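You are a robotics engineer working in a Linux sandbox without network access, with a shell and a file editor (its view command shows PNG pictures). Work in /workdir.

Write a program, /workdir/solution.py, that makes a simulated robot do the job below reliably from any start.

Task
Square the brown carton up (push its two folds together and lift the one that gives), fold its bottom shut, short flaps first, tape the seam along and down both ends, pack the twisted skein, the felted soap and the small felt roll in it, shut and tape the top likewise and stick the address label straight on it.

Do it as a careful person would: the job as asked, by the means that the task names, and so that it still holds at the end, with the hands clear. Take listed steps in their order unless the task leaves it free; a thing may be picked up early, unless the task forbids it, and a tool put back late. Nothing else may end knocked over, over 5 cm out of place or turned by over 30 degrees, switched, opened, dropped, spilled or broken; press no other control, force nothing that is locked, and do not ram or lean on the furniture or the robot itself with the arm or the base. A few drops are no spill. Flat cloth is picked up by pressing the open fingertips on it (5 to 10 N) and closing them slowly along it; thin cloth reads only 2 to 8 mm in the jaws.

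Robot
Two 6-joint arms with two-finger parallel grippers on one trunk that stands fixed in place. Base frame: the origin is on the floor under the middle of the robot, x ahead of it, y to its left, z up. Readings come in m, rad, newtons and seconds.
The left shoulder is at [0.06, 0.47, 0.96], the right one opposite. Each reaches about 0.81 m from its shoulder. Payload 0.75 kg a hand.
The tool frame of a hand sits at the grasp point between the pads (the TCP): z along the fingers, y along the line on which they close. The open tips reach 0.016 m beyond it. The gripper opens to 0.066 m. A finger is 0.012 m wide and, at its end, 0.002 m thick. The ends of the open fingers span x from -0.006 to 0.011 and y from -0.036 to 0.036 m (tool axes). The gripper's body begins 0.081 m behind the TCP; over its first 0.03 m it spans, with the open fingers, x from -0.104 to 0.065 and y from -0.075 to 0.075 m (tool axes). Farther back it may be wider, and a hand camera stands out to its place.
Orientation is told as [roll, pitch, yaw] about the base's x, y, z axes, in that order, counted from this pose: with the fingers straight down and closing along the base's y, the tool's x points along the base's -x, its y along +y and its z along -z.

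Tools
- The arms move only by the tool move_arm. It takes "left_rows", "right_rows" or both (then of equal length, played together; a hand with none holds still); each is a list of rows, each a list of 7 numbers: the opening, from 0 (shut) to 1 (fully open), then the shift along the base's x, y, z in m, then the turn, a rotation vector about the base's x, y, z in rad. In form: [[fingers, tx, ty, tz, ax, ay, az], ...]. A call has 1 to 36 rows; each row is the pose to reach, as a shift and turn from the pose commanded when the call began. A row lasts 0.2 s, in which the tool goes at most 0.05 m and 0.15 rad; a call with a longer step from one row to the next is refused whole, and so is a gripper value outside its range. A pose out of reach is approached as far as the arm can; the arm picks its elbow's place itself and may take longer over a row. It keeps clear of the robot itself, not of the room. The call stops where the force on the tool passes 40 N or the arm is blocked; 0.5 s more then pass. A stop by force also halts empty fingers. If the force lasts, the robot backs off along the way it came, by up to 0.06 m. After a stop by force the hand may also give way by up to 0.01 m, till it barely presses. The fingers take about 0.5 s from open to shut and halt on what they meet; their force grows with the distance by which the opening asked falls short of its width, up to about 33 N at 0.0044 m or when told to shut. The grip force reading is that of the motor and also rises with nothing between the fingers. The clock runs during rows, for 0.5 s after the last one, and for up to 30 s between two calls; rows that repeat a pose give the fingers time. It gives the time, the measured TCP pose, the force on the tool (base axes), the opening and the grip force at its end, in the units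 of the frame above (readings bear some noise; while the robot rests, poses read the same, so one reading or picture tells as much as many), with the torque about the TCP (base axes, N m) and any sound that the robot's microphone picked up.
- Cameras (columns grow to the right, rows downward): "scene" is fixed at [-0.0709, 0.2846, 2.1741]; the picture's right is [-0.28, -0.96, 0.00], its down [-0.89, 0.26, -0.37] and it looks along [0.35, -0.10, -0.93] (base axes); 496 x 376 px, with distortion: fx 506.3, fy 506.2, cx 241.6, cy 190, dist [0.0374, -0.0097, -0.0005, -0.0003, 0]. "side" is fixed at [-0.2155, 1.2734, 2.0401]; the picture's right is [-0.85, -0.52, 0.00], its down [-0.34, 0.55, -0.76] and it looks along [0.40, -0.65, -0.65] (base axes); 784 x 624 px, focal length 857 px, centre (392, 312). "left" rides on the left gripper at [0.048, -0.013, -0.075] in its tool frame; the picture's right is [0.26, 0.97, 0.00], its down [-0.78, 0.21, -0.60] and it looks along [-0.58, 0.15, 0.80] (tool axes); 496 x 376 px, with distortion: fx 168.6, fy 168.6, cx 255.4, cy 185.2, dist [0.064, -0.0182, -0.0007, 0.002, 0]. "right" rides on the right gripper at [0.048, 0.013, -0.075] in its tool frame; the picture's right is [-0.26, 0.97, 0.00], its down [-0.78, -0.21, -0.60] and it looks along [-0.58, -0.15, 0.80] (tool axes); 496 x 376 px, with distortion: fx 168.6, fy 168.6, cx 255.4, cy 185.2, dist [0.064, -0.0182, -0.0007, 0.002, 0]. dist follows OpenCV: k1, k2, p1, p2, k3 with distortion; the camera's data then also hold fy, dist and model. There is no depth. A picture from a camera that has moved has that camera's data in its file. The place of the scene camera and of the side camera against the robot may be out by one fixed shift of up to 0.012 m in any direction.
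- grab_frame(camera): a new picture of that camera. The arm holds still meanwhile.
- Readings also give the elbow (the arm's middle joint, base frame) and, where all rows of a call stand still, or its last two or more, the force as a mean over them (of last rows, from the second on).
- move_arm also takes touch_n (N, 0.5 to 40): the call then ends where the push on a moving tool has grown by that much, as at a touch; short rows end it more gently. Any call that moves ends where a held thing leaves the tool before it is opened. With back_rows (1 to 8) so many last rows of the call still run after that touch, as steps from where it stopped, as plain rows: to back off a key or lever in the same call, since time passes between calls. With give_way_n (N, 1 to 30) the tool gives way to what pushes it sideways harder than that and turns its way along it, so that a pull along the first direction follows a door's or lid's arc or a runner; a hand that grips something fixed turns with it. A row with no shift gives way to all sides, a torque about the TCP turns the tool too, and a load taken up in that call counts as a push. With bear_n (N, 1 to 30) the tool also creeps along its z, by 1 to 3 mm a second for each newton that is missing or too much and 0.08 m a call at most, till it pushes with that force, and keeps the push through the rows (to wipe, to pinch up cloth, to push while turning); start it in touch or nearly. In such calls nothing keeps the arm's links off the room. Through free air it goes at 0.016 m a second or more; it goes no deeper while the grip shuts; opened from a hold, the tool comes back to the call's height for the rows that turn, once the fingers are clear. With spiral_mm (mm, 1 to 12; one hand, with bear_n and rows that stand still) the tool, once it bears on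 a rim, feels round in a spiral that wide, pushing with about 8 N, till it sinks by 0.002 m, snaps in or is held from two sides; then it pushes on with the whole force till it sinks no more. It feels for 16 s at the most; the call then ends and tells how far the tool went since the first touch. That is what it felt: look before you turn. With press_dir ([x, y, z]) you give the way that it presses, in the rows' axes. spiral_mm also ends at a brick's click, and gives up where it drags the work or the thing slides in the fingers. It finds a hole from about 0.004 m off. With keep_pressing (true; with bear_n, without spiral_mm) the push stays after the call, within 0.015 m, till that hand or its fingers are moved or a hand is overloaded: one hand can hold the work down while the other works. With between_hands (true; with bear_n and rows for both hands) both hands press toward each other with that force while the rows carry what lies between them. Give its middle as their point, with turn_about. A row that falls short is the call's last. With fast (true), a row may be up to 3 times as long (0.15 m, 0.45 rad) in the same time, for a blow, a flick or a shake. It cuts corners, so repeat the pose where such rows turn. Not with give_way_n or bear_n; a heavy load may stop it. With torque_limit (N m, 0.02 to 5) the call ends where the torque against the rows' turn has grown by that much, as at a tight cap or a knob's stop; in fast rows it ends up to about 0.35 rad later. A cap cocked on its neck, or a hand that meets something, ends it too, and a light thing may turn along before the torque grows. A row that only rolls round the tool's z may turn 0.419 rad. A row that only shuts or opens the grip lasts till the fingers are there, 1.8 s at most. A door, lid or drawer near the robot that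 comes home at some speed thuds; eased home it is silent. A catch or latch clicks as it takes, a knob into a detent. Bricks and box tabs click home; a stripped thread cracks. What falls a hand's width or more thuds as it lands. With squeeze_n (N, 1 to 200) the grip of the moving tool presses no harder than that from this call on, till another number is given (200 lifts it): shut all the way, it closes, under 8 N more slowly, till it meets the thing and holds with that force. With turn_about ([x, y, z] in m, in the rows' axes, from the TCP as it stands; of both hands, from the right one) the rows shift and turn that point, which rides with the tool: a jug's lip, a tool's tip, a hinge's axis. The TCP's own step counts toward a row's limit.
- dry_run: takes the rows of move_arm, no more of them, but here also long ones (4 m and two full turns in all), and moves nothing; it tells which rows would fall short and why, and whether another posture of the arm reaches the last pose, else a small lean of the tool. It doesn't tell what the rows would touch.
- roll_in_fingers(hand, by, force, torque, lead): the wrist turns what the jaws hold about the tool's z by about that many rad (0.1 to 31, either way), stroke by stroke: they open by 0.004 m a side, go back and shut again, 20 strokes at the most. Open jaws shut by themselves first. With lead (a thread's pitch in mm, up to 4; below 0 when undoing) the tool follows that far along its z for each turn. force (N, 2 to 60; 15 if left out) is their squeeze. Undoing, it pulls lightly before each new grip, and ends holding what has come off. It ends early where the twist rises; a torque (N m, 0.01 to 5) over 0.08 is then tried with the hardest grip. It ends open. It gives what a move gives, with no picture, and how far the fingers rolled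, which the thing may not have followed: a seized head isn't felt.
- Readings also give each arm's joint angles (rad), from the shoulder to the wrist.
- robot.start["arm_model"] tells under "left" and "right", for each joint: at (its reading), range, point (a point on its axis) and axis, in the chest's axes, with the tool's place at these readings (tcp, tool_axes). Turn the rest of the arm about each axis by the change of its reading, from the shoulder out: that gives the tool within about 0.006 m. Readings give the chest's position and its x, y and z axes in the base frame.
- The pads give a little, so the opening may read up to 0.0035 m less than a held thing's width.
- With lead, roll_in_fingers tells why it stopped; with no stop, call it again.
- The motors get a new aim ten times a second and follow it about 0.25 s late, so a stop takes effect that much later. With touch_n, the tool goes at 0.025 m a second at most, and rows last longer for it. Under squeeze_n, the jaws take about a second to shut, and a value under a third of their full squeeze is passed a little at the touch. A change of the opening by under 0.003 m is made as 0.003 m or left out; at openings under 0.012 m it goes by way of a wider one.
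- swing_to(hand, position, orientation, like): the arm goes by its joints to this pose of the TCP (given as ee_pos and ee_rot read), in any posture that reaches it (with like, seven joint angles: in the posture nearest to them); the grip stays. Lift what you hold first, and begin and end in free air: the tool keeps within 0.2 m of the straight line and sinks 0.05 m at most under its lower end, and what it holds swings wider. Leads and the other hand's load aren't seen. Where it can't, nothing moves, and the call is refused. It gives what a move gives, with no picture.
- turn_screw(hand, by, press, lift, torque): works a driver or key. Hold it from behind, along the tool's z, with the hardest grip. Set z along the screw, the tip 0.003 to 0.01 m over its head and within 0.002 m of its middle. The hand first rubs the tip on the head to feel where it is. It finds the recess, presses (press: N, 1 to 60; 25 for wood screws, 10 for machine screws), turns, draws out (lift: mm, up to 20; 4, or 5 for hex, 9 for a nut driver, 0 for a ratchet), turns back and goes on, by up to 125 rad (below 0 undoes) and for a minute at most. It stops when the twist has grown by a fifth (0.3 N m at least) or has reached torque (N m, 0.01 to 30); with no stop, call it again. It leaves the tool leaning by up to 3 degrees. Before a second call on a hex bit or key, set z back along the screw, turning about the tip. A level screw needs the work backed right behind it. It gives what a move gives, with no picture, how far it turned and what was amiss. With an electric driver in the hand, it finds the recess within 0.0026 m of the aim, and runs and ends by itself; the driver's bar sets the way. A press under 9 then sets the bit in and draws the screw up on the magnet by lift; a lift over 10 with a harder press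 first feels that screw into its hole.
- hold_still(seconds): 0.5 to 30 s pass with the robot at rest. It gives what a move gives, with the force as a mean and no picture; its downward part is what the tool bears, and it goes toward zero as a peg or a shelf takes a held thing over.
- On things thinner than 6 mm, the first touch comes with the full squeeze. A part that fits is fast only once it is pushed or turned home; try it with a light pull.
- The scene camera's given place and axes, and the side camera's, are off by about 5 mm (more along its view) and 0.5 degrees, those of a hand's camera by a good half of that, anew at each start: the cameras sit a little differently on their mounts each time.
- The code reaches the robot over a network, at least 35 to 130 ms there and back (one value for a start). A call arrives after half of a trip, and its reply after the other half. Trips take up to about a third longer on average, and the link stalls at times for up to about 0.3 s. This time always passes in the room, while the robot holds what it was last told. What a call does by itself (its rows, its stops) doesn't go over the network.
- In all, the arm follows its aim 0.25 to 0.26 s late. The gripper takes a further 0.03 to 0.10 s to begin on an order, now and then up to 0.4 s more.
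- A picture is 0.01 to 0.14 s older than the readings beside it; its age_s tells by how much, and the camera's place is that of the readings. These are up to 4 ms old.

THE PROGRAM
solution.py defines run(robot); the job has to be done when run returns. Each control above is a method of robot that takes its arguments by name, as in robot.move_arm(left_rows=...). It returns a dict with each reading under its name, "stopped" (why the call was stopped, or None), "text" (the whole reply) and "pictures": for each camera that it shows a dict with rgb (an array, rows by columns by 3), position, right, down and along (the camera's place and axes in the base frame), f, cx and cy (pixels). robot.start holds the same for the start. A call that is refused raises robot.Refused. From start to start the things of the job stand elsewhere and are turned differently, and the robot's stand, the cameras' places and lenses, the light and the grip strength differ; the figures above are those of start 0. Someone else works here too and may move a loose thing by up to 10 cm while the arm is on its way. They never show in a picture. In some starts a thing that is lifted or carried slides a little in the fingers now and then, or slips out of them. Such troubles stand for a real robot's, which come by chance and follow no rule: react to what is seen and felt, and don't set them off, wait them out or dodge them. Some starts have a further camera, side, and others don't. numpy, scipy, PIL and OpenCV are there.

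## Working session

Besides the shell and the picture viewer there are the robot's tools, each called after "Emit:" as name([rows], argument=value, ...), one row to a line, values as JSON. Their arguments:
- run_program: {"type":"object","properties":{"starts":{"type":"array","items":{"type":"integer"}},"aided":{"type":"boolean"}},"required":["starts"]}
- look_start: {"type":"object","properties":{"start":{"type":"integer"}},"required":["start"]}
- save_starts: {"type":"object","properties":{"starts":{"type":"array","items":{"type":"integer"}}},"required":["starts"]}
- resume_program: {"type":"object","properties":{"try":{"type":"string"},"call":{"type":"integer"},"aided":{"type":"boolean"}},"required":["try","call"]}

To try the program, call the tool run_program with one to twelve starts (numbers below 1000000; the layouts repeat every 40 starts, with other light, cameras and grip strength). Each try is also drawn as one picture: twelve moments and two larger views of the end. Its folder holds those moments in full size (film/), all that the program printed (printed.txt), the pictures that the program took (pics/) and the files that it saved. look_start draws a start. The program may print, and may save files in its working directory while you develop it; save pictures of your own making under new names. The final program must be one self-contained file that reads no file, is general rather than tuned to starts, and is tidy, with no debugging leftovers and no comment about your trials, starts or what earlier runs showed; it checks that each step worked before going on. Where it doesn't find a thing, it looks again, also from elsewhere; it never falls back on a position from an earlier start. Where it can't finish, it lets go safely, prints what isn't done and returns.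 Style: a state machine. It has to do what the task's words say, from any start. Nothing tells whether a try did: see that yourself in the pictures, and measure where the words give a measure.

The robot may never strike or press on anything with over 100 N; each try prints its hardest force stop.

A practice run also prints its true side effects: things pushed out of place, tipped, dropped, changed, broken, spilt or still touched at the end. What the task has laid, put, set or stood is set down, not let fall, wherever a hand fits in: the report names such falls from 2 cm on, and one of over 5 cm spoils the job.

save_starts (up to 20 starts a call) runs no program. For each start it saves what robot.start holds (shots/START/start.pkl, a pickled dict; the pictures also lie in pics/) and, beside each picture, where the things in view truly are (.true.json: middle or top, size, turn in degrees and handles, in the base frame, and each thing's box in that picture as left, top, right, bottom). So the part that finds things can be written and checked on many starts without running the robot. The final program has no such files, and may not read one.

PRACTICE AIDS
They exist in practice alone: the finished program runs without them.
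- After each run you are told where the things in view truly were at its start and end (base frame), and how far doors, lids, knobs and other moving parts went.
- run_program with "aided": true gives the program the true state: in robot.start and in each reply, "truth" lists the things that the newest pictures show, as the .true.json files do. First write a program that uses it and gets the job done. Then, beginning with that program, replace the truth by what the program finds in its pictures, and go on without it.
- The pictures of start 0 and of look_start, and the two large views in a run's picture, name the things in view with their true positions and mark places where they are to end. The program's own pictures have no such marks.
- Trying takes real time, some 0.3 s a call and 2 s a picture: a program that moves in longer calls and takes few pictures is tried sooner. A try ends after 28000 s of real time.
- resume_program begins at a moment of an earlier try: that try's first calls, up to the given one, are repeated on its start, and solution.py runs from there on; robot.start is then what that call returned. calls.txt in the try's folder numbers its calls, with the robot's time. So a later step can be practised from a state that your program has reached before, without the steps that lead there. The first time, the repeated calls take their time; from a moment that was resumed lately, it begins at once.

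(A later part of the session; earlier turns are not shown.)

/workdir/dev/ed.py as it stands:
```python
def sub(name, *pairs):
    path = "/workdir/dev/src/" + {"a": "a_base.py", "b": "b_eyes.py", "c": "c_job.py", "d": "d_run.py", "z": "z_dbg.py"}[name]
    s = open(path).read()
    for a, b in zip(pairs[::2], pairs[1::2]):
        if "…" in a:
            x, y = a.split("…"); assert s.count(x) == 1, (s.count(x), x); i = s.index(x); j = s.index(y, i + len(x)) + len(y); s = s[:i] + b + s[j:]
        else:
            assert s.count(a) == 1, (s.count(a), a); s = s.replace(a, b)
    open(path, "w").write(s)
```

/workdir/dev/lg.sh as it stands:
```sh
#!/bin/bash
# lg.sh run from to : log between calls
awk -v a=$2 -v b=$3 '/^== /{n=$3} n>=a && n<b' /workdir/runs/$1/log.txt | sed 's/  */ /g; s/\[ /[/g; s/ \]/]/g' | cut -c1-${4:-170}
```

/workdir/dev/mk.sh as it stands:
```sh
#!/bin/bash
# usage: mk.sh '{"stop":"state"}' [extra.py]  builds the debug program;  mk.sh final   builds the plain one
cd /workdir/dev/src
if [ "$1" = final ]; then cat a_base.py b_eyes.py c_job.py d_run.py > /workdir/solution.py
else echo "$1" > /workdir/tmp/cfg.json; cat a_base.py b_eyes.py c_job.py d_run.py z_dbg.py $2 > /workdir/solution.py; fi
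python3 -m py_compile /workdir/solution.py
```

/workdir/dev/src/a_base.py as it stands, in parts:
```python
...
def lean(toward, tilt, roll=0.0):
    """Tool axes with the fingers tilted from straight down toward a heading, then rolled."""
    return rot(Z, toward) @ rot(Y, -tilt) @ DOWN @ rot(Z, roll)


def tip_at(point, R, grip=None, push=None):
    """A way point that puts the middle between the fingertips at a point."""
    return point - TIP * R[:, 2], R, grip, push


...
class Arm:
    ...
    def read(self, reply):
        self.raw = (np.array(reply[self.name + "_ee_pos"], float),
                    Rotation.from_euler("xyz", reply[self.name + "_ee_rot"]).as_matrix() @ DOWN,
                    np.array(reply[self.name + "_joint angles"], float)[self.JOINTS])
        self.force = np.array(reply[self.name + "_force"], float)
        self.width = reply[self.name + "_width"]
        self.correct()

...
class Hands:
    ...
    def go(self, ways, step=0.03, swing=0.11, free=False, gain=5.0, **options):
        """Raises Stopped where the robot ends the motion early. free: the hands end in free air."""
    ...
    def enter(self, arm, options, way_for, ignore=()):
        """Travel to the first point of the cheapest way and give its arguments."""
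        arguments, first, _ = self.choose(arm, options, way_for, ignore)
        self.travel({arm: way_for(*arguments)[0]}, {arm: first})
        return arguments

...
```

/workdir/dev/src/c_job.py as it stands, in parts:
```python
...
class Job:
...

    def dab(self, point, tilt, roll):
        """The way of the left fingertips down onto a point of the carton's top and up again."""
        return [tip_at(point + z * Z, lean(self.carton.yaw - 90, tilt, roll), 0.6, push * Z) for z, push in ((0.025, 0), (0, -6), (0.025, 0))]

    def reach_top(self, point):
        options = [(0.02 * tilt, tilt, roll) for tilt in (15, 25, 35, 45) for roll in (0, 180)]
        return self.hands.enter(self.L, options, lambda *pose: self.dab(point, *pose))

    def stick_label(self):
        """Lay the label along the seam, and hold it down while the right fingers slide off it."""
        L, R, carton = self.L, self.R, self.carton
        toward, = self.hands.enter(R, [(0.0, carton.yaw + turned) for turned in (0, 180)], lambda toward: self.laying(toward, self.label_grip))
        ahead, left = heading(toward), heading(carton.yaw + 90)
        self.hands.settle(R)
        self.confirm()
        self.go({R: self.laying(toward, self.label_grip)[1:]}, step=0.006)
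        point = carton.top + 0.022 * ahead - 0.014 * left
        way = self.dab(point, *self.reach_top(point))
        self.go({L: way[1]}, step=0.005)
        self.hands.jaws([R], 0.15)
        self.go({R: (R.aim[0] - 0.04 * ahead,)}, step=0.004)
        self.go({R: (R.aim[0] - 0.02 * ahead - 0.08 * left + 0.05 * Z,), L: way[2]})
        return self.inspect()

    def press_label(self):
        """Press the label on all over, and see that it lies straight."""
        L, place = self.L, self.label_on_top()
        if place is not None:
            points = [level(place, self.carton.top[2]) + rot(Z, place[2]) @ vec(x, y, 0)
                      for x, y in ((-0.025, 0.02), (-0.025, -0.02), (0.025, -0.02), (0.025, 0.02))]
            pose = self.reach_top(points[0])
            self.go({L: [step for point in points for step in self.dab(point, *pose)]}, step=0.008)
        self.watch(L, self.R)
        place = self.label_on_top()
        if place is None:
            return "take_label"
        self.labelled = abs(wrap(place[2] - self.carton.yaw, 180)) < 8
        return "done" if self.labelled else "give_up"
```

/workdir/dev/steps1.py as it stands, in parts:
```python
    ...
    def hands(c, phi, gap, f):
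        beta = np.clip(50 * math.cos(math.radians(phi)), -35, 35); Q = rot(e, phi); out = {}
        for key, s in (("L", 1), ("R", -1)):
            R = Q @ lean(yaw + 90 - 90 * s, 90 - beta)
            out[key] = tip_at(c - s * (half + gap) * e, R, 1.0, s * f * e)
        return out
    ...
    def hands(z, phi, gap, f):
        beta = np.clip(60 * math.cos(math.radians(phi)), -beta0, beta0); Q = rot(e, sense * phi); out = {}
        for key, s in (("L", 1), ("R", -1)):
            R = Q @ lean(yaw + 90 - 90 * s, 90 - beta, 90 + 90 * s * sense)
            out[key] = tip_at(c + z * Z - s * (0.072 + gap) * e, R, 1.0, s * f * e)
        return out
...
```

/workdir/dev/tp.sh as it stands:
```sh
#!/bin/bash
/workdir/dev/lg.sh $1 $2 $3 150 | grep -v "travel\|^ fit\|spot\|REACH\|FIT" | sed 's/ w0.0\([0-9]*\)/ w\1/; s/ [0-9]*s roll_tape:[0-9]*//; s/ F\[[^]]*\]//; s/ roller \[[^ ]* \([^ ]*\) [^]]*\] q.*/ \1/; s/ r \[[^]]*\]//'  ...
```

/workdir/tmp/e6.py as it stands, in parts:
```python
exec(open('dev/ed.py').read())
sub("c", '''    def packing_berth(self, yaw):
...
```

Emit:
resume_program(try="123_start31", call=525, aided=true)

```text
start 31: the program ran to its end; ended at 1130 s after 148 calls; force stops 0; side effects: none; picture: runs/128_start31/film.png
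truly, at the start (base frame, m): brown carton middle [0.501, 0.022, 0.742], turned -105.0 degrees; twisted skein middle [0.59, 0.404, 0.758], turned 76.0 degrees; brown carton inside top [0.458, 0.034, 0.813], turned -105.0 degrees; felted soap middle [0.539, 0.253, 0.756], turned 11.0 degrees; small felt roll middle [0.401, 0.349, 0.759], turned -88.0 degrees; address label middle [0.63, -0.465, 0.815], turned -110.0 degrees; brown carton back bottom flap middle [0.382, -0.09, 0.751], turned to 0.0 degrees (shut 90.0, open 0.0); brown carton back wall middle [0.465, -0.113, 0.751], turned to 178.0 degrees (shut 90.0, open 0.0); brown carton front bottom flap middle [0.418, 0.045, 0.742], turned to 0.0 degrees (shut 90.0, open 0.0); brown carton left bottom flap middle [0.431, 0.078, 0.748], turned to 0.0 degrees (shut 90.0, open 0.0); brown carton left wall middle [0.511, 0.056, 0.748], turned to 2.0 degrees (shut 90.0, open 0.0); brown carton back top flap middle [0.548, -0.136, 0.751], turned to 0.0 degrees (shut 90.0, open 0.0); brown carton front top flap middle [0.585, 0.0, 0.742], turned to 0.0 degrees (shut 90.0, open 0.0); brown carton left top flap middle [0.59, 0.034, 0.748], turned to 0.0 degrees (shut 90.0, open 0.0); leaflet middle [0.722, 0.301, 0.887], turned -92.0 degrees; teal tape gun middle [0.589, -0.26, 0.769], turned 4.0 degrees
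truly, at the end (base frame, m): brown carton middle [0.388, -0.073, 0.792], turned 154.0 degrees; address label middle [0.402, -0.029, 0.845], turned -117.0 degrees; brown carton front top flap middle [0.403, -0.04, 0.843], turned to 90.3 degrees (shut 90.0, open 0.0); brown carton right top flap middle [0.353, 0.024, 0.839], turned to 90.0 degrees (shut 90.0, open 0.0); brown carton back top flap middle [0.431, 0.026, 0.843], turned to 90.3 degrees (shut 90.0, open 0.0); brown carton left top flap middle [0.481, -0.039, 0.839], turned to 90.0 degrees (shut 90.0, open 0.0); brown carton back wall middle [0.447, 0.058, 0.792], turned to 91.5 degrees (shut 90.0, open 0.0); brown carton right wall middle [0.321, 0.039, 0.792], turned to 88.5 degrees (shut 90.0, open 0.0); brown carton left wall middle [0.514, -0.053, 0.792], turned to 88.5 degrees (shut 90.0, open 0.0); teal tape gun middle [0.592, -0.271, 0.769], turned 4.0 degrees; leaflet middle [0.722, 0.301, 0.887], turned -92.0 degrees
truly, parts that move: brown carton back bottom flap turns from 90 (shut) to 0 (open) degrees: 0 at the start, 0 to 90 on the way, 90 at the end; brown carton back wall turns from 90 (shut) to 0 (open) degrees: 178 at the start, 91.4 to 178 on the way, 91.5 at the end; brown carton front bottom flap turns from 90 (shut) to 0 (open) degrees: 0 at the start, 0 to 90 on the way, 90 at the end; brown carton left bottom flap turns from 90 (shut) to 0 (open) degrees: 0 at the start, 0 to 89.7 on the way, 89.7 at the end; brown carton left wall turns from 90 (shut) to 0 (open) degrees: 2 at the start, 2 to 88.6 on the way, 88.5 at the end; brown carton back top flap turns from 90 (shut) to 0 (open) degrees: 0 at the start, -8.2 to 90.3 on the way, 90.3 at the end; brown carton front top flap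 turns from 90 (shut) to 0 (open) degrees: 0 at the start, 0 to 90.4 on the way, 90.3 at the end; brown carton left top flap turns from 90 (shut) to 0 (open) degrees: 0 at the start, 0 to 90.1 on the way, 90 at the end
resumed 127_start31/state525.key inspect 0.000
  REACH press_label:2133 left short 0.020 to [ 0.433 -0.01   0.885] q [ 0.83  0.97  0.58  0.24  1.5  -1.19]
inspect@525 shove@529 near@543 right@552 left@558 take_gun@565 right_gun@572 tape@577 put_gun@614 check_tape@619 take_label@630 stick_label@641 press_label@660 -> done
```

```bash
cd /workdir && cat > tmp/e.py <<'E'
exec(open('dev/ed.py').read())
sub("c", '''    def dab(self, point, tilt, roll):
…lambda *pose: self.dab(point, *pose))''', '''    def reach_top(self, points):
        """Travel with the left hand to above the carton; gives the way of its fingertips down onto each point and up again."""
        def dabs(tilt, roll):
            return [tip_at(point + z * Z, lean(self.carton.yaw - 90, tilt, roll), 0.6, push * Z)
                    for point in points for z, push in ((0.025, 0), (0, -6), (0.025, 0))]

        return dabs(*self.hands.enter(self.L, [(0.02 * tilt, tilt, roll) for tilt in (15, 25, 35, 45) for roll in (0, 180)], dabs))''',
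'''        point = carton.top + 0.022 * ahead - 0.014 * left
        way = self.dab(point, *self.reach_top(point))
''', '''        way = self.reach_top([carton.top + 0.022 * ahead - 0.014 * left])
''',
'''            pose = self.reach_top(points[0])
            self.go({L: [step for point in points for step in self.dab(point, *pose)]}, step=0.008)
''', '''            self.go({L: self.reach_top(points)}, step=0.008)
''')
E
python3 tmp/e.py; dev/mk.sh '{"lines":2,"max":7}'
```

```text
(no output)
```

Emit:
run_program(starts=[20,23,25,27,28,29], aided=true)

```text
start 20: the program ran to its end; ended at 922 s after 515 calls; force stops 0; side effects: none; picture: runs/129_start20/film.png
truly, at the start (base frame, m): brown carton middle [0.403, 0.141, 0.742], turned -80.0 degrees; twisted skein middle [0.425, 0.315, 0.758], turned 170.0 degrees; brown carton inside top [0.359, 0.134, 0.813], turned -80.0 degrees; felted soap middle [0.439, 0.415, 0.756], turned 77.0 degrees; small felt roll middle [0.551, 0.405, 0.759], turned -90.0 degrees; address label middle [0.406, -0.417, 0.815], turned -109.0 degrees; brown carton back bottom flap middle [0.341, -0.011, 0.751], turned to 0.0 degrees (shut 90.0, open 0.0); brown carton back wall middle [0.426, 0.003, 0.751], turned to 178.0 degrees (shut 90.0, open 0.0); brown carton back top flap middle [0.511, 0.018, 0.751], turned to 0.0 degrees (shut 90.0, open 0.0); brown carton front bottom flap middle [0.318, 0.127, 0.742], turned to 0.0 degrees (shut 90.0, open 0.0); brown carton left bottom flap middle [0.316, 0.162, 0.748], turned to 0.0 degrees (shut 90.0, open 0.0); brown carton left wall middle [0.397, 0.176, 0.748], turned to 2.0 degrees (shut 90.0, open 0.0); brown carton front top flap middle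 [0.488, 0.156, 0.742], turned to 0.0 degrees (shut 90.0, open 0.0); leaflet middle [0.661, 0.308, 0.887], turned -86.0 degrees; brown carton left top flap middle [0.478, 0.19, 0.748], turned to 0.0 degrees (shut 90.0, open 0.0); teal tape gun middle [0.504, -0.255, 0.769], turned -3.0 degrees
truly, at the end (base frame, m): brown carton middle [0.358, -0.052, 0.792], turned 156.0 degrees; twisted skein middle [0.34, -0.022, 0.766], turned 156.0 degrees; felted soap middle [0.378, 0.053, 0.762], turned 154.0 degrees; small felt roll middle [0.35, 0.015, 0.779], turned -24.0 degrees; address label middle [0.372, -0.003, 0.845], turned -115.0 degrees; brown carton front top flap middle [0.372, -0.02, 0.843], turned to 90.3 degrees (shut 90.0, open 0.0); brown carton right top flap middle [0.32, 0.045, 0.839], turned to 90.0 degrees (shut 90.0, open 0.0); brown carton back top flap middle [0.396, 0.049, 0.843], turned to 90.3 degrees (shut 90.0, open 0.0); brown carton left top flap middle [0.449, -0.016, 0.839], turned to 90.0 degrees (shut 90.0, open 0.0); brown carton back wall middle [0.411, 0.081, 0.792], turned to 92.7 degrees (shut 90.0, open 0.0); brown carton right wall middle [0.287, 0.058, 0.792], turned to 87.3 degrees (shut 90.0, open 0.0); brown carton left wall middle [0.482, -0.029, 0.792], turned to 87.3 degrees (shut 90.0, open 0.0); brown carton front bottom flap middle [0.372, -0.02, 0.742], turned to 90.0 degrees (shut 90.0, open 0.0); brown carton back bottom flap middle [0.396, 0.049, 0.742], turned to 90.0 degrees (shut 90.0, open 0.0); brown carton left bottom flap middle [0.449, -0.016, 0.745], turned to 89.7 degrees (shut 90.0, open 0.0); teal tape gun middle [0.506, -0.267, 0.769], turned -4.0 degrees
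truly, parts that move: brown carton back bottom flap turns from 90 (shut) to 0 (open) degrees: 0 at the start, -1.5 to 90.3 on the way, 90 at the end; brown carton back wall turns from 90 (shut) to 0 (open) degrees: 178 at the start, 45 to 178 on the way, 92.7 at the end; brown carton back top flap turns from 90 (shut) to 0 (open) degrees: 0 at the start, -33.7 to 90.3 on the way, 90.3 at the end; brown carton front bottom flap turns from 90 (shut) to 0 (open) degrees: 0 at the start, -4.5 to 90.6 on the way, 90 at the end; brown carton left bottom flap turns from 90 (shut) to 0 (open) degrees: 0 at the start, -2 to 105.9 on the way, 89.7 at the end; brown carton left wall turns from 90 (shut) to 0 (open) degrees: 2 at the start, 2 to 135 on the way, 87.3 at the end; brown carton front top flap turns from 90 (shut) to 0 (open) degrees: 0 at the start, -36.2 to 90.4 on the way, 90.3 at the end; brown carton left top flap turns from 90 (shut) to 0 (open) degrees: 0 at the start, -2 to 153.7 on the way, 90 at the end
survey@0 make_room@31 square@31 inspect_lying@53 stand_up@57 short@71 crease_far@90 near@103 right@126 left@132 take_gun@139 right_gun@146 tape@149 put_gun@186 check_tape@191 tip_over@199 set_upright@221 spread@235 pick@247 stow@257 pick@269 stow@279 pick@292 stow@304 pick@316 gather@322 short@334 crease_far@359 near@372 right@395 left@401 take_gun@408 right_gun@415 tape@419 put_gun@456 check_tape@461 take_label@472 stick_label@484 press_label@502 -> done

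start 23: the program ran to its end; ended at 1085 s after 615 calls; force stops 0; side effects: none; picture: runs/129_start23/film.png
truly, at the start (base frame, m): brown carton middle [0.439, 0.115, 0.742], turned -77.0 degrees; twisted skein middle [0.375, 0.399, 0.758], turned 94.0 degrees; brown carton inside top [0.396, 0.105, 0.813], turned -77.0 degrees; felted soap middle [0.469, 0.366, 0.756], turned -149.0 degrees; small felt roll middle [0.586, 0.308, 0.759], turned -95.0 degrees; address label middle [0.649, -0.476, 0.815], turned -80.0 degrees; brown carton back bottom flap middle [0.388, -0.041, 0.751], turned to 0.0 degrees (shut 90.0, open 0.0); brown carton left wall middle [0.431, 0.149, 0.748], turned to 2.0 degrees (shut 90.0, open 0.0); brown carton left top flap middle [0.511, 0.168, 0.748], turned to 0.0 degrees (shut 90.0, open 0.0); brown carton left bottom flap middle [0.351, 0.13, 0.748], turned to 0.0 degrees (shut 90.0, open 0.0); brown carton front bottom flap middle [0.355, 0.095, 0.742], turned to 0.0 degrees (shut 90.0, open 0.0); brown carton back wall middle [0.472, -0.021, 0.751], turned to 178.0 degrees (shut 90.0, open 0.0); brown carton front top flap middle [0.523, 0.135, 0.742], turned to 0.0 degrees (shut 90.0, open 0.0); leaflet middle [0.734, 0.27, 0.887], turned -90.0 degrees; brown carton back top flap middle [0.556, -0.001, 0.751], turned to 0.0 degrees (shut 90.0, open 0.0); teal tape gun middle [0.554, -0.25, 0.769], turned 31.0 degrees
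truly, at the end (base frame, m): brown carton middle [0.384, -0.097, 0.792], turned 161.0 degrees; twisted skein middle [0.369, -0.058, 0.766], turned 161.0 degrees; brown carton inside top [0.407, -0.029, 0.748], turned 161.0 degrees; felted soap middle [0.4, 0.019, 0.762], turned -19.0 degrees; small felt roll middle [0.379, -0.022, 0.765], turned -19.0 degrees; address label middle [0.649, -0.476, 0.815], turned -80.0 degrees; brown carton front top flap middle [0.383, -0.101, 0.878], turned to -7.5 degrees (shut 90.0, open 0.0); brown carton left top flap middle [0.472, -0.052, 0.846], turned to 79.7 degrees (shut 90.0, open 0.0); brown carton back top flap middle [0.426, 0.045, 0.878], turned to -7.2 degrees (shut 90.0, open 0.0); brown carton right top flap middle [0.334, -0.003, 0.855], turned to 64.5 degrees (shut 90.0, open 0.0); brown carton left wall middle [0.506, -0.062, 0.792], turned to 87.3 degrees (shut 90.0, open 0.0); brown carton back wall middle [0.424, 0.041, 0.792], turned to 92.7 degrees (shut 90.0, open 0.0); brown carton right wall middle [0.303, 0.006, 0.792], turned to 87.3 degrees (shut 90.0, open 0.0); brown carton front bottom flap middle [0.396, -0.063, 0.742], turned to 90.0 degrees (shut 90.0, open 0.0); brown carton left bottom flap middle [0.471, -0.052, 0.745], turned to 89.7 degrees (shut 90.0, open 0.0); brown carton right bottom flap middle [0.337, -0.004, 0.745], turned to 89.7 degrees (shut 90.0, open 0.0)
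truly, parts that move: brown carton back bottom flap turns from 90 (shut) to 0 (open) degrees: 0 at the start, -1.1 to 90.3 on the way, 90 at the end; brown carton left wall turns from 90 (shut) to 0 (open) degrees: 2 at the start, 2 to 135 on the way, 87.3 at the end; brown carton left top flap turns from 90 (shut) to 0 (open) degrees: 0 at the start, -2.2 to 149.1 on the way, 79.7 at the end; brown carton left bottom flap turns from 90 (shut) to 0 (open) degrees: 0 at the start, -2.2 to 104.6 on the way, 89.7 at the end; brown carton front bottom flap turns from 90 (shut) to 0 (open) degrees: 0 at the start, -4.6 to 90.5 on the way, 90 at the end; brown carton back wall turns from 90 (shut) to 0 (open) degrees: 178 at the start, 45 to 178 on the way, 92.7 at the end; brown carton front top flap turns from 90 (shut) to 0 (open) degrees: 0 at the start, -35.2 to 21.9 on the way, -7.5 at the end; brown carton back top flap turns from 90 (shut) to 0 (open) degrees: 0 at the start, -35.1 to 8.8 on the way, -7.2 at the end
  REACH square:1501 right short 0.012 to [ 0.463 -0.048  0.887] q [ 0.81  0.97  0.58  0.    1.6  -0.99]
  REACH square:1503 right short 0.024 to [0.446 0.059 0.825] q [ 0.87  1.01  0.76  0.28  1.02 -1.04]
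  FIT 410 upr 0.442 0.033 -22 sh2 q0.78 -1,-0,-0@84/80 -1,0,-0@-5/-5 -2,-0,-0@102/103 -1,-0,-0@90/-6
fold_right: the right flap has not gone down
  FIT 449 upr 0.447 0.032 -19 sh3 q0.77 -1,1,-0@83/80 -1,1,-0@-6/-6 -1,-0,-0@102/104 -1,-0,-0@88/-6
fold_right: the right flap has not gone down
fold_right: the right flap has not gone down
fold_right: the right flap has not gone down
fold_right: the right flap has not gone down
fold_right: the right flap has not gone down
survey@0 make_room@31 square@31 inspect_lying@50 stand_up@54 short@68 crease_far@87 near@100 right@123 left@129 take_gun@136 right_gun@143 tape@148 put_gun@185 check_tape@191 tip_over@199 set_upright@217 spread@231 pick@243 stow@254 pick@266 stow@277 pick@291 pick@301 stow@315 pick@326 gather@332 short@344 crease_far@369 near@381 right@404 recover@410 inspect@416 near@420 right@443 recover@449 inspect@455 near@459 right@482 recover@488 inspect@494 near@498 right@521 recover@527 inspect@533 near@537 right@560 recover@566 inspect@572 near@576 right@599 recover@605 inspect@611 near@615 -> fold_near

start 25: the program ran to its end; ended at 1053 s after 610 calls; force stops 0; side effects: none; picture: runs/129_start25/film.png
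truly, at the start (base frame, m): brown carton middle [0.493, 0.162, 0.742], turned -87.0 degrees; twisted skein middle [0.418, 0.396, 0.758], turned 108.0 degrees; brown carton inside top [0.448, 0.16, 0.813], turned -87.0 degrees; felted soap middle [0.56, 0.343, 0.756], turned -75.0 degrees; small felt roll middle [0.558, 0.475, 0.759], turned 123.0 degrees; address label middle [0.494, -0.376, 0.815], turned -97.0 degrees; brown carton back bottom flap middle [0.413, 0.018, 0.751], turned to 0.0 degrees (shut 90.0, open 0.0); brown carton left bottom flap middle [0.409, 0.193, 0.748], turned to 0.0 degrees (shut 90.0, open 0.0); brown carton left wall middle [0.491, 0.197, 0.748], turned to 2.0 degrees (shut 90.0, open 0.0); brown carton front bottom flap middle [0.406, 0.157, 0.742], turned to 0.0 degrees (shut 90.0, open 0.0); leaflet middle [0.726, 0.363, 0.887], turned -90.0 degrees; brown carton back wall middle [0.499, 0.022, 0.751], turned to 178.0 degrees (shut 90.0, open 0.0); brown carton left top flap middle [0.573, 0.201, 0.748], turned to 0.0 degrees (shut 90.0, open 0.0); brown carton front top flap middle [0.579, 0.166, 0.742], turned to 0.0 degrees (shut 90.0, open 0.0); brown carton back top flap middle [0.586, 0.026, 0.751], turned to 0.0 degrees (shut 90.0, open 0.0); teal tape gun middle [0.568, -0.183, 0.769], turned 17.0 degrees
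truly, at the end (base frame, m): brown carton middle [0.393, -0.098, 0.792], turned 161.0 degrees; twisted skein middle [0.374, -0.064, 0.766], turned 159.0 degrees; brown carton inside top [0.416, -0.03, 0.748], turned 161.0 degrees; felted soap middle [0.409, 0.015, 0.762], turned -22.0 degrees; small felt roll middle [0.383, -0.027, 0.766], turned 159.0 degrees; address label middle [0.494, -0.376, 0.815], turned -97.0 degrees; brown carton front top flap middle [0.391, -0.102, 0.879], turned to -6.3 degrees (shut 90.0, open 0.0); brown carton left top flap middle [0.48, -0.054, 0.844], turned to 81.8 degrees (shut 90.0, open 0.0); brown carton back top flap middle [0.436, 0.045, 0.878], turned to -8.5 degrees (shut 90.0, open 0.0); brown carton right top flap middle [0.343, -0.004, 0.855], turned to 64.4 degrees (shut 90.0, open 0.0); brown carton left wall middle [0.514, -0.064, 0.792], turned to 87.4 degrees (shut 90.0, open 0.0); brown carton back wall middle [0.434, 0.04, 0.792], turned to 92.6 degrees (shut 90.0, open 0.0); brown carton right wall middle [0.312, 0.006, 0.792], turned to 87.4 degrees (shut 90.0, open 0.0); brown carton front bottom flap middle [0.404, -0.064, 0.742], turned to 90.0 degrees (shut 90.0, open 0.0); brown carton left bottom flap middle [0.48, -0.054, 0.745], turned to 89.7 degrees (shut 90.0, open 0.0); teal tape gun middle [0.573, -0.19, 0.769], turned 16.0 degrees
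truly, parts that move: brown carton back bottom flap turns from 90 (shut) to 0 (open) degrees: 0 at the start, 0 to 90.3 on the way, 90 at the end; brown carton left bottom flap turns from 90 (shut) to 0 (open) degrees: 0 at the start, -2.3 to 104.6 on the way, 89.7 at the end; brown carton left wall turns from 90 (shut) to 0 (open) degrees: 2 at the start, 2 to 135 on the way, 87.4 at the end; brown carton front bottom flap turns from 90 (shut) to 0 (open) degrees: 0 at the start, -5 to 90.5 on the way, 90 at the end; brown carton back wall turns from 90 (shut) to 0 (open) degrees: 178 at the start, 45 to 178 on the way, 92.6 at the end; brown carton left top flap turns from 90 (shut) to 0 (open) degrees: 0 at the start, -2.3 to 151.6 on the way, 81.8 at the end; brown carton front top flap turns from 90 (shut) to 0 (open) degrees: 0 at the start, -36.2 to 22 on the way, -6.3 at the end; brown carton back top flap turns from 90 (shut) to 0 (open) degrees: 0 at the start, -34.9 to 8.9 on the way, -8.5 at the end
  FIT 402 upr 0.451 0.032 -21 sh3 q0.77 -4,2,-0@83/82 -4,1,-0@-6/-6 -4,1,-0@103/104 -4,1,-0@87/-5
fold_right: the right flap has not gone down
  FIT 441 upr 0.450 0.033 -19 sh3 q0.74 -4,1,-0@85/82 -3,1,-0@-7/-6 -3,1,-0@103/104 -3,1,-0@89/-5
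fold_right: the right flap has not gone down
fold_right: the right flap has not gone down
fold_right: the right flap has not gone down
fold_right: the right flap has not gone down
fold_right: the right flap has not gone down
survey@0 make_room@31 slide@31 inspect_lying@37 make_room@41 square@41 inspect_lying@60 stand_up@64 short@78 crease_far@97 near@110 right@133 left@139 take_gun@146 right_gun@153 tape@157 put_gun@194 check_tape@199 tip_over@207 set_upright@225 spread@239 pick@251 stow@260 pick@272 stow@284 pick@297 stow@306 pick@317 gather@323 short@335 crease_far@360 near@373 right@396 recover@402 inspect@408 near@412 right@435 recover@441 inspect@447 near@451 right@474 recover@483 inspect@489 near@493 right@516 recover@522 inspect@528 near@532 right@555 recover@561 inspect@567 near@571 right@594 recover@600 inspect@606 near@610 -> fold_near

start 27: the program ran to its end; ended at 909 s after 526 calls; force stops 0; side effects: none; picture: runs/129_start27/film.png
truly, at the start (base frame, m): brown carton middle [0.43, 0.114, 0.742], turned -87.0 degrees; twisted skein middle [0.332, 0.393, 0.758], turned -89.0 degrees; brown carton inside top [0.386, 0.111, 0.813], turned -87.0 degrees; felted soap middle [0.467, 0.287, 0.756], turned 104.0 degrees; small felt roll middle [0.447, 0.414, 0.759], turned 168.0 degrees; address label middle [0.547, -0.437, 0.815], turned -70.0 degrees; brown carton back bottom flap middle [0.351, -0.03, 0.751], turned to 0.0 degrees (shut 90.0, open 0.0); brown carton front bottom flap middle [0.344, 0.109, 0.742], turned to 0.0 degrees (shut 90.0, open 0.0); brown carton back wall middle [0.437, -0.026, 0.751], turned to 178.0 degrees (shut 90.0, open 0.0); brown carton left bottom flap middle [0.346, 0.145, 0.748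], turned to 0.0 degrees (shut 90.0, open 0.0); leaflet middle [0.669, 0.326, 0.887], turned -95.0 degrees; brown carton left wall middle [0.429, 0.149, 0.748], turned to 2.0 degrees (shut 90.0, open 0.0); brown carton back top flap middle [0.523, -0.022, 0.751], turned to 0.0 degrees (shut 90.0, open 0.0); brown carton left top flap middle [0.511, 0.153, 0.748], turned to 0.0 degrees (shut 90.0, open 0.0); brown carton front top flap middle [0.517, 0.118, 0.742], turned to 0.0 degrees (shut 90.0, open 0.0); teal tape gun middle [0.502, -0.232, 0.769], turned -6.0 degrees
truly, at the end (base frame, m): brown carton middle [0.369, -0.049, 0.792], turned 155.0 degrees; twisted skein middle [0.354, -0.015, 0.766], turned -28.0 degrees; brown carton inside top [0.399, 0.016, 0.748], turned 155.0 degrees; felted soap middle [0.391, 0.055, 0.762], turned 153.0 degrees; small felt roll middle [0.364, 0.022, 0.787], turned 153.0 degrees; address label middle [0.39, -0.009, 0.845], turned 66.0 degrees; brown carton front top flap middle [0.384, -0.017, 0.843], turned to 90.2 degrees (shut 90.0, open 0.0); brown carton right top flap middle [0.333, 0.048, 0.839], turned to 90.0 degrees (shut 90.0, open 0.0); brown carton back top flap middle [0.41, 0.051, 0.843], turned to 90.3 degrees (shut 90.0, open 0.0); brown carton left top flap middle [0.461, -0.014, 0.839], turned to 90.0 degrees (shut 90.0, open 0.0); brown carton back wall middle [0.425, 0.083, 0.792], turned to 92.2 degrees (shut 90.0, open 0.0); brown carton right wall middle [0.3, 0.062, 0.792], turned to 87.8 degrees (shut 90.0, open 0.0); brown carton left wall middle [0.494, -0.028, 0.792], turned to 87.8 degrees (shut 90.0, open 0.0); brown carton front bottom flap middle [0.384, -0.017, 0.742], turned to 90.0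 degrees (shut 90.0, open 0.0); teal tape gun middle [0.503, -0.248, 0.769], turned -5.0 degrees; brown carton back bottom flap middle [0.41, 0.051, 0.742], turned to 90.0 degrees (shut 90.0, open 0.0)
truly, parts that move: brown carton back bottom flap turns from 90 (shut) to 0 (open) degrees: 0 at the start, 0 to 90.3 on the way, 90 at the end; brown carton front bottom flap turns from 90 (shut) to 0 (open) degrees: 0 at the start, -4.7 to 90.6 on the way, 90 at the end; brown carton back wall turns from 90 (shut) to 0 (open) degrees: 178 at the start, 45 to 178 on the way, 92.2 at the end; brown carton left bottom flap turns from 90 (shut) to 0 (open) degrees: 0 at the start, -2.2 to 105.7 on the way, 89.7 at the end; brown carton left wall turns from 90 (shut) to 0 (open) degrees: 2 at the start, 2 to 135 on the way, 87.8 at the end; brown carton back top flap turns from 90 (shut) to 0 (open) degrees: 0 at the start, -37.4 to 90.3 on the way, 90.3 at the end; brown carton left top flap turns from 90 (shut) to 0 (open) degrees: 0 at the start, -2.1 to 156.8 on the way, 90 at the end; brown carton front top flap turns from 90 (shut) to 0 (open) degrees: 0 at the start, -37.2 to 90.4 on the way, 90.2 at the end
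survey@0 make_room@31 slide@31 inspect_lying@37 make_room@41 square@41 inspect_lying@60 stand_up@64 short@78 crease_far@97 near@111 right@134 left@140 take_gun@147 right_gun@154 tape@157 put_gun@194 check_tape@199 tip_over@207 set_upright@229 spread@243 pick@255 stow@264 pick@276 stow@287 pick@300 stow@310 pick@322 gather@328 short@340 crease_far@365 near@379 right@402 left@408 take_gun@415 right_gun@422 tape@426 put_gun@463 check_tape@468 take_label@479 stick_label@490 press_label@513 -> done

start 28: the program ran to its end; ended at 1055 s after 603 calls; force stops 1, the hardest at 42 N; side effects: none; picture: runs/129_start28/film.png
truly, at the start (base frame, m): brown carton middle [0.426, 0.064, 0.742], turned -96.0 degrees; twisted skein middle [0.351, 0.282, 0.758], turned -62.0 degrees; brown carton inside top [0.382, 0.068, 0.813], turned -96.0 degrees; felted soap middle [0.456, 0.373, 0.756], turned 89.0 degrees; small felt roll middle [0.561, 0.293, 0.759], turned -107.0 degrees; address label middle [0.505, -0.526, 0.815], turned -79.0 degrees; brown carton back bottom flap middle [0.326, -0.067, 0.751], turned to 0.0 degrees (shut 90.0, open 0.0); brown carton back wall middle [0.412, -0.075, 0.751], turned to 178.0 degrees (shut 90.0, open 0.0); brown carton front bottom flap middle [0.34, 0.072, 0.742], turned to 0.0 degrees (shut 90.0, open 0.0); brown carton back top flap middle [0.498, -0.084, 0.751], turned to 0.0 degrees (shut 90.0, open 0.0); brown carton left bottom flap middle [0.347, 0.107, 0.748], turned to 0.0 degrees (shut 90.0, open 0.0); brown carton left wall middle [0.429, 0.099, 0.748], turned to 2.0 degrees (shut 90.0, open 0.0); leaflet middle [0.684, 0.197, 0.887], turned -91.0 degrees; brown carton front top flap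 middle [0.512, 0.056, 0.742], turned to 0.0 degrees (shut 90.0, open 0.0); brown carton left top flap middle [0.511, 0.091, 0.748], turned to 0.0 degrees (shut 90.0, open 0.0); bobbin winder plug middle [0.802, 0.26, 0.995], turned 90.0 degrees
truly, at the end (base frame, m): brown carton middle [0.365, -0.054, 0.792], turned 155.0 degrees; twisted skein middle [0.352, -0.015, 0.766], turned -30.0 degrees; brown carton inside top [0.395, 0.011, 0.748], turned 155.0 degrees; felted soap middle [0.39, 0.048, 0.762], turned 156.0 degrees; small felt roll middle [0.36, 0.02, 0.788], turned 155.0 degrees; address label middle [0.384, -0.013, 0.845], turned 66.0 degrees; brown carton front top flap middle [0.38, -0.022, 0.843], turned to 90.3 degrees (shut 90.0, open 0.0); brown carton right top flap middle [0.328, 0.043, 0.839], turned to 90.0 degrees (shut 90.0, open 0.0); brown carton back top flap middle [0.404, 0.046, 0.843], turned to 90.3 degrees (shut 90.0, open 0.0); brown carton left top flap middle [0.456, -0.019, 0.839], turned to 90.0 degrees (shut 90.0, open 0.0); brown carton back wall middle [0.419, 0.079, 0.792], turned to 92.8 degrees (shut 90.0, open 0.0); brown carton right wall middle [0.295, 0.057, 0.792], turned to 87.2 degrees (shut 90.0, open 0.0); brown carton left wall middle [0.489, -0.032, 0.792], turned to 87.2 degrees (shut 90.0, open 0.0); brown carton front bottom flap middle [0.38, -0.022, 0.742], turned to 90.0 degrees (shut 90.0, open 0.0); brown carton back bottom flap middle [0.404, 0.046, 0.742], turned to 90.0 degrees (shut 90.0, open 0.0); brown carton left bottom flap middle [0.456, -0.019, 0.745], turned to 89.7 degrees (shut 90.0, open 0.0)
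truly, parts that move: brown carton back bottom flap turns from 90 (shut) to 0 (open) degrees: 0 at the start, 0 to 90.4 on the way, 90 at the end; brown carton back wall turns from 90 (shut) to 0 (open) degrees: 178 at the start, 45 to 178 on the way, 92.8 at the end; brown carton front bottom flap turns from 90 (shut) to 0 (open) degrees: 0 at the start, -5.2 to 90.5 on the way, 90 at the end; brown carton back top flap turns from 90 (shut) to 0 (open) degrees: 0 at the start, -35.2 to 90.3 on the way, 90.3 at the end; brown carton left bottom flap turns from 90 (shut) to 0 (open) degrees: 0 at the start, -2.2 to 105 on the way, 89.7 at the end; brown carton left wall turns from 90 (shut) to 0 (open) degrees: 2 at the start, 2 to 135 on the way, 87.2 at the end; brown carton front top flap turns from 90 (shut) to 0 (open) degrees: 0 at the start, -36 to 90.4 on the way, 90.3 at the end; brown carton left top flap turns from 90 (shut) to 0 (open) degrees: 0 at the start, -1.5 to 154.7 on the way, 90 at the end
  tape [ 0.56  0.56  0.53  0.54  0.51  0.49  0.48  0.56  0.53  0.   -0.  ]
  REACH grasp:2003 left short 0.259 to [0.45  0.37  0.806] q [ 0.28  0.43  1.87 -0.09  0.86 -3.1 ]
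  STOP 342 in row 12 (left hand): the force on the tool passed its limit at 42 N (the reading
  REACH grasp:2005 left short 0.256 to [0.452 0.367 0.785] q [ 0.28  0.48  1.87 -0.1   0.8  -3.1 ]
pick: stopped in row 12 (left hand): the force on the tool passed its limit at 42 N (the readings are from after the stop); the commanded pose is now the measured one
survey@0 make_room@31 square@31 inspect_lying@51 stand_up@55 short@69 crease_far@88 near@101 right@124 left@130 take_gun@137 right_gun@144 tape@148 put_gun@185 check_tape@190 left@198 take_gun@205 right_gun@212 tape@215 put_gun@252 check_tape@257 tip_over@265 set_upright@287 spread@301 pick@313 stow@323 pick@335 recover@342 inspect@348 pick@352 stow@363 pick@376 stow@389 pick@399 gather@405 short@417 crease_far@442 near@455 right@478 left@484 take_gun@491 right_gun@498 tape@501 put_gun@538 check_tape@543 take_label@554 stick_label@568 press_label@590 -> done

start 29: the program ran to its end; ended at 891 s after 528 calls; force stops 0; side effects: none; picture: runs/129_start29/film.png
truly, at the start (base frame, m): brown carton middle [0.415, 0.16, 0.742], turned -90.0 degrees; twisted skein middle [0.29, 0.398, 0.758], turned -61.0 degrees; brown carton inside top [0.37, 0.16, 0.813], turned -90.0 degrees; felted soap middle [0.423, 0.394, 0.756], turned -96.0 degrees; small felt roll middle [0.418, 0.529, 0.759], turned 55.0 degrees; address label middle [0.445, -0.36, 0.815], turned -90.0 degrees; brown carton back bottom flap middle [0.329, 0.02, 0.751], turned to 0.0 degrees (shut 90.0, open 0.0); brown carton front bottom flap middle [0.329, 0.16, 0.742], turned to 0.0 degrees (shut 90.0, open 0.0); brown carton back wall middle [0.415, 0.02, 0.751], turned to 178.0 degrees (shut 90.0, open 0.0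); brown carton left bottom flap middle [0.333, 0.195, 0.748], turned to 0.0 degrees (shut 90.0, open 0.0); brown carton left wall middle [0.415, 0.195, 0.748], turned to 2.0 degrees (shut 90.0, open 0.0); brown carton back top flap middle [0.501, 0.02, 0.751], turned to 0.0 degrees (shut 90.0, open 0.0); brown carton front top flap middle [0.501, 0.16, 0.742], turned to 0.0 degrees (shut 90.0, open 0.0); brown carton left top flap middle [0.497, 0.195, 0.748], turned to 0.0 degrees (shut 90.0, open 0.0); leaflet middle [0.634, 0.37, 0.887], turned -90.0 degrees; teal tape gun middle [0.439, -0.194, 0.769], turned 6.0 degrees
truly, at the end (base frame, m): brown carton middle [0.361, -0.044, 0.792], turned 156.0 degrees; twisted skein middle [0.345, -0.009, 0.766], turned 156.0 degrees; brown carton inside top [0.389, 0.022, 0.748], turned 156.0 degrees; felted soap middle [0.379, 0.058, 0.762], turned -26.0 degrees; small felt roll middle [0.351, 0.028, 0.789], turned 157.0 degrees; address label middle [0.375, 0.002, 0.845], turned -114.0 degrees; brown carton front top flap middle [0.375, -0.011, 0.843], turned to 90.3 degrees (shut 90.0, open 0.0); brown carton right top flap middle [0.324, 0.051, 0.839], turned to 90.0 degrees (shut 90.0, open 0.0); brown carton back top flap middle [0.402, 0.056, 0.843], turned to 90.3 degrees (shut 90.0, open 0.0); brown carton left top flap middle [0.454, -0.006, 0.839], turned to 90.0 degrees (shut 90.0, open 0.0); brown carton back wall middle [0.417, 0.089, 0.792], turned to 90.7 degrees (shut 90.0, open 0.0); brown carton right wall middle [0.291, 0.065, 0.792], turned to 89.3 degrees (shut 90.0, open 0.0); teal tape gun middle [0.447, -0.211, 0.769], turned 7.0 degrees; brown carton left wall middle [0.487, -0.02, 0.792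], turned to 89.3 degrees (shut 90.0, open 0.0); brown carton front bottom flap middle [0.375, -0.011, 0.742], turned to 90.0 degrees (shut 90.0, open 0.0); brown carton back bottom flap middle [0.402, 0.056, 0.742], turned to 90.0 degrees (shut 90.0, open 0.0)
truly, parts that move: brown carton back bottom flap turns from 90 (shut) to 0 (open) degrees: 0 at the start, 0 to 90.4 on the way, 90 at the end; brown carton front bottom flap turns from 90 (shut) to 0 (open) degrees: 0 at the start, -4.6 to 90.5 on the way, 90 at the end; brown carton back wall turns from 90 (shut) to 0 (open) degrees: 178 at the start, 45 to 178 on the way, 90.7 at the end; brown carton left bottom flap turns from 90 (shut) to 0 (open) degrees: 0 at the start, -2.4 to 101.3 on the way, 89.7 at the end; brown carton left wall turns from 90 (shut) to 0 (open) degrees: 2 at the start, 2 to 135 on the way, 89.3 at the end; brown carton back top flap turns from 90 (shut) to 0 (open) degrees: 0 at the start, -34.1 to 90.3 on the way, 90.3 at the end; brown carton front top flap turns from 90 (shut) to 0 (open) degrees: 0 at the start, -37.6 to 90.4 on the way, 90.3 at the end; brown carton left top flap turns from 90 (shut) to 0 (open) degrees: 0 at the start, -2.3 to 156.4 on the way, 90 at the end
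survey@0 make_room@32 square@32 inspect_lying@51 stand_up@55 short@69 crease_far@88 near@101 right@124 left@130 take_gun@137 right_gun@144 tape@149 put_gun@186 check_tape@191 tip_over@199 set_upright@221 spread@235 pick@247 stow@257 pick@269 pick@280 stow@292 pick@305 stow@317 pick@327 gather@333 short@345 crease_far@370 near@382 right@405 left@411 take_gun@418 right_gun@425 tape@429 put_gun@466 check_tape@471 take_label@482 stick_label@495 press_label@515 -> done
```

```bash
cd /workdir && dev/lg.sh 129_start23 369 381 150 | grep -v " fit "; dev/lg.sh 129_start27 365 376 150 | grep -v " fit "; echo; dev/lg.sh 129_start23 291 301 140; dev/lg.sh 129_start29 269 280 140 | tail -6; dev/lg.sh 123_start16 291 303 140 | tail -5;  dev/tp.sh 129_start28 160 185
```

```text
== crease_far 369
 choose right [12.0] [0.8 0.5 1.2 -0.1 1.3 0.7] 0.27
 [370 661s travel:528] r [0.435 -0.087 0.948] e[-1 1 -1] r0 F[-7 -8 -2] w0.066
 [371 662s crease_far:1674] r [0.435 -0.083 0.891] e[0 0 3] r0 F[1 1 2] w0.066
 [372 665s crease_far:1675] r [0.433 -0.072 0.816] e[-1 4 5] r0 F[1 1 7] w0.066
 [373 666s crease_far:1676] r [0.432 -0.072 0.813] e[-2 6 3] r1 F[4 6 1] w0.0257
 [374 668s jaws:398] r [0.434 -0.075 0.813] e[0 3 3] r0 F[4 6 0] w0.017
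 [375 669s jaws:398] r [0.435 -0.076 0.812] e[1 1 2] r1 F[5 8 1] w0.066
 [376 672s crease_far:1679] r [0.433 -0.088 0.942] e[-2 0 -7] r1 F[0 2 -3] w0.066
 [377 674s leave_flap:1662] l [0.388 0.164 0.937] e[0 0 -1] r0 F[5 -4 -1] w0.0294
 [378 679s travel:528] l [0.345 0.189 1.033] e[0 1 0] r0 F[0 -1 -3] w0.066 r [0.343 -0.149 1.03] e[-2 0 -3] r0 F[6 4 2] w0.066
 FIT 381 upr 0.389 0.021 -80 sh3 q0.93 -2,-0,-0@81/80 -1,-0,-0@-7/-7 -1,1,-0@63/61 -1,-0,-0@-6/-6
== crease_far 365
 choose right [6.0] [0.9 0.5 1.2 -0.1 1.4 0.7] 0.15
 [366 644s travel:528] r [0.403 -0.086 0.949] e[-1 1 0] r0 F[-6 -7 -2] w0.066
 [367 645s crease_far:1674] r [0.402 -0.082 0.89] e[0 -1 1] r0 F[1 2 3] w0.066
 [368 647s crease_far:1675] r [0.402 -0.072 0.814] e[1 3 4] r1 F[0 0 7] w0.066
 STOP 369 in row 3 (right hand): the held thing left the tool; the commanded pose is now the
 [370 650s crease_far:1676] r [0.399 -0.072 0.812] e[-2 5 1] r1 F[4 7 0] w0.0261
 STOP 371 in row 2 (right hand): the held thing left the tool; the commanded pose is now the
 [372 652s jaws:398] r [0.401 -0.076 0.811] e[0 1 1] r0 F[3 4 5] w0.0147
 [373 654s jaws:398] r [0.402 -0.075 0.811] e[1 1 1] r0 F[-1 0 1] w0.0657
 [374 656s crease_far:1679] r [0.403 -0.085 0.94] e[0 2 -8] r0 F[1 1 -4] w0.0657
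 [375 659s leave_flap:1662] l [0.356 0.166 0.933] e[0 3 -4] r0 F[4 -4 -2] w0.0294
 [376 663s travel:528] l [0.311 0.192 1.028] e[-1 3 -5] r1 F[1 0 -4] w0.066 r [0.311 -0.147 1.028] e[-1 2 -5] r0 F[5 5 2] w0.0657
 FIT 379 upr 0.355 0.027 -80 sh3 q0.93 -5,-1,-0@87/86 -5,-1,-0@-8/-8 -4,-0,-0@63/61 -5,-1,-0@-7/-6

== pick 291
 [292 535s travel:528] l [0.399 0.068 0.944] e[-1 -2 2] r0 F[-3 4 1] w0.066
 choose left [180.0, 4.0] [0.3 0.8 1. 0.1 1.3 -1.4] 0.14
 [294 540s travel:528] l [0.583 0.309 0.854] e[1 1 4] r0 F[2 -1 2] w0.059
 spot roll [0.581 0.307 84.873] 0.90 err [-5. -1.] -0
 [297 541s grasp:2003] l [0.582 0.307 0.79] e[1 0 0] r0 F[2 -1 2] w0.059
 [298 543s grasp:2005] l [0.579 0.307 0.743] e[-2 0 -4] r1 F[-5 1 2] w0.059
 [299 545s jaws:398] l [0.58 0.306 0.742] e[-1 -1 -5] r1 F[2 0 2] w0.0
 [300 546s jaws:398] l [0.58 0.305 0.741] e[-2 -1 -6] r1 F[2 -1 2] w0.066
 [301 548s grasp:2009] l [0.577 0.306 0.842] e[-4 -1 -8] r1 F[1 -2 -3] w0.059
 [275 480s grasp:2003] l [0.424 0.393 0.792] e[0 0 2] r0 F[2 0 2] w0.066
 [276 481s settle:409] l [0.424 0.392 0.789] e[0 -1 -1] r0 F[2 0 4] w0.066
 [277 482s grasp:2005] l [0.424 0.392 0.746] e[0 0 -1] r1 F[1 0 3] w0.066
 [278 484s jaws:398] l [0.423 0.392 0.744] e[-1 0 -3] r1 F[2 0 2] w0.0
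 [279 486s jaws:398] l [0.423 0.392 0.744] e[-1 0 -3] r1 F[0 0 0] w0.0658
 [280 488s grasp:2009] l [0.423 0.392 0.848] e[-1 0 -2] r0 F[0 0 -4] w0.0658
 [299 529s settle:407] l [0.377 0.282 0.789] e[-1 0 -1] r0 F[-5 4 1] w0.0659
 [300 531s grasp:1952] l [0.394 0.274 0.765] e[15 -8 18] r5 F[4 -1 25] w0.0659
 [301 533s jaws:396] l [0.376 0.283 0.746] e[-1 0 -1] r0 F[2 0 2] w0.0
 [302 534s jaws:396] l [0.376 0.283 0.746] e[-1 0 -1] r0 F[1 1 2] w0.0659
 [303 536s grasp:1956] l [0.377 0.282 0.848] e[0 0 -2] r0 F[0 -1 -4] w0.0659
```

```bash
cd /workdir && dev/lg.sh 129_start23 291 315 140 | grep spot; dev/lg.sh 129_start29 269 292 140 | grep spot; dev/lg.sh 123_start16 291 316 140 | grep "spot";  dev/tp.sh 129_start28 148 185 | tail -12; dev/tp.sh 129_start28 215 252 | tail -10; dev/lg.sh 129_start28 130 148 | grep FIT;  dev/lg.sh 129_start28 190 198 | grep FIT; python3 dev/faces.py runs/129_start{28,20,27}/tape*.pkl
```

```text
 spot roll [0.581 0.307 84.873] 0.90 err [-5. -1.] -0
 spot roll [0.584 0.231 85.073] 0.83 err [-4. -1.] 0
 spot roll [0.584 0.231 84.683] 0.90 err [-4. -1.] -0
 spot soap [0.424 0.392 85.777] 0.83 err [1. -2.] 2
 spot soap [0.437 0.342 86.247] 0.90 err [1. -2.] 0
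 spot soap [0.437 0.342 86.605] 0.90 err [1. -2.] 1
 spot soap [0.377 0.283 -25.819] 0.87 err [5. -1.] -1
 spot soap [0.302 0.255 -13.957] 0.91 err [5. -0.] 3
 spot soap [0.303 0.255 -13.393] 0.88 err [6. -0.] 4
 [165 291s steady:1867] l [0.382 0.046 0.909] e[-3 1 -5] r1 w h 49/-1 0.034
 [167] e[8 -1 -3] r2 w216 T0.39 g33 H rip, rip h 49/-1 0.033
 [169] e[5 0 -6] r2 w216 T0.35 g33 H rip, rip, rip h 49/-1 0.033
 [171] e[2 1 -1] r2 w216 T0.56 g33 H rip, rip n7 h 50/-0 0.034
 [173] e[0 1 -2] r2 w216 T0.48 g32 h 50/-0 0.035
 [175] e[-5 -1 -5] r2 w216 T0.68 g33 h 50/1 0.037
 [177] e[4 0 14] r2 w216 T0.34 g33 h 50/1 0.036
 [179] e[25 -2 7] r2 w216 T0.42 g32 H rip h 50/-0 0.035
 [181] e[26 -3 8] r4 w226 T1.13 g33 h 50/-2 0.03
 [183] e[28 -2 9] r9 w259 T2.31 g33 H rip n2
 [184 319s tear_tape:1855] e[-1 -5 -38] r0 w216 T0.19 g33
 [185 321s tape:1884] l [0.415 0.117 0.965] e[1 -1 -5] r1 w66
 [236] e[7 -1 -6] r2 w216 T0.36 g33 H rip, rip, rip h 42/-2 0.032
 [238] e[4 0 -1] r2 w216 T0.50 g33 H rip n6 h 42/-1 0.033
 [240] e[0 1 -1] r2 w216 T0.47 g33 h 42/-0 0.034
 [242] e[-5 1 -4] r2 w216 T0.68 g33 h 43/1 0.037
 [244] e[-1 -1 3] r4 w218 T0.91 g32 H rip h 43/2 0.038
 [246] e[1 -2 11] r4 w221 T1.18 g33 h 44/3 0.042
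 [248] e[0 0 8] r3 w221 T0.74 g33 H rip h 44/3 0.042
 [250] e[3 -1 9] r3 w221 T0.80 g34 H rip n3
 [251 433s tear_tape:1855] e[3 -3 13] r1 w221 T0.24 g33 H snap
 [252 435s tape:1884] l [0.414 0.113 0.964] e[1 -1 -5] r1 w66
 FIT 137 bot 0.352 0.008 -24 sh-3 q0.73 -7,2,1@90/90 -5,3,-0@90/90 -5,5,1@90/90 -6,4,1@90/90
 FIT 194 bot 0.353 0.009 -23 sh-2 q0.83 -6,1,-0@90/90 -6,2,-0@90/90 -6,3,-0@90/90 -6,1,-0@90/90
```

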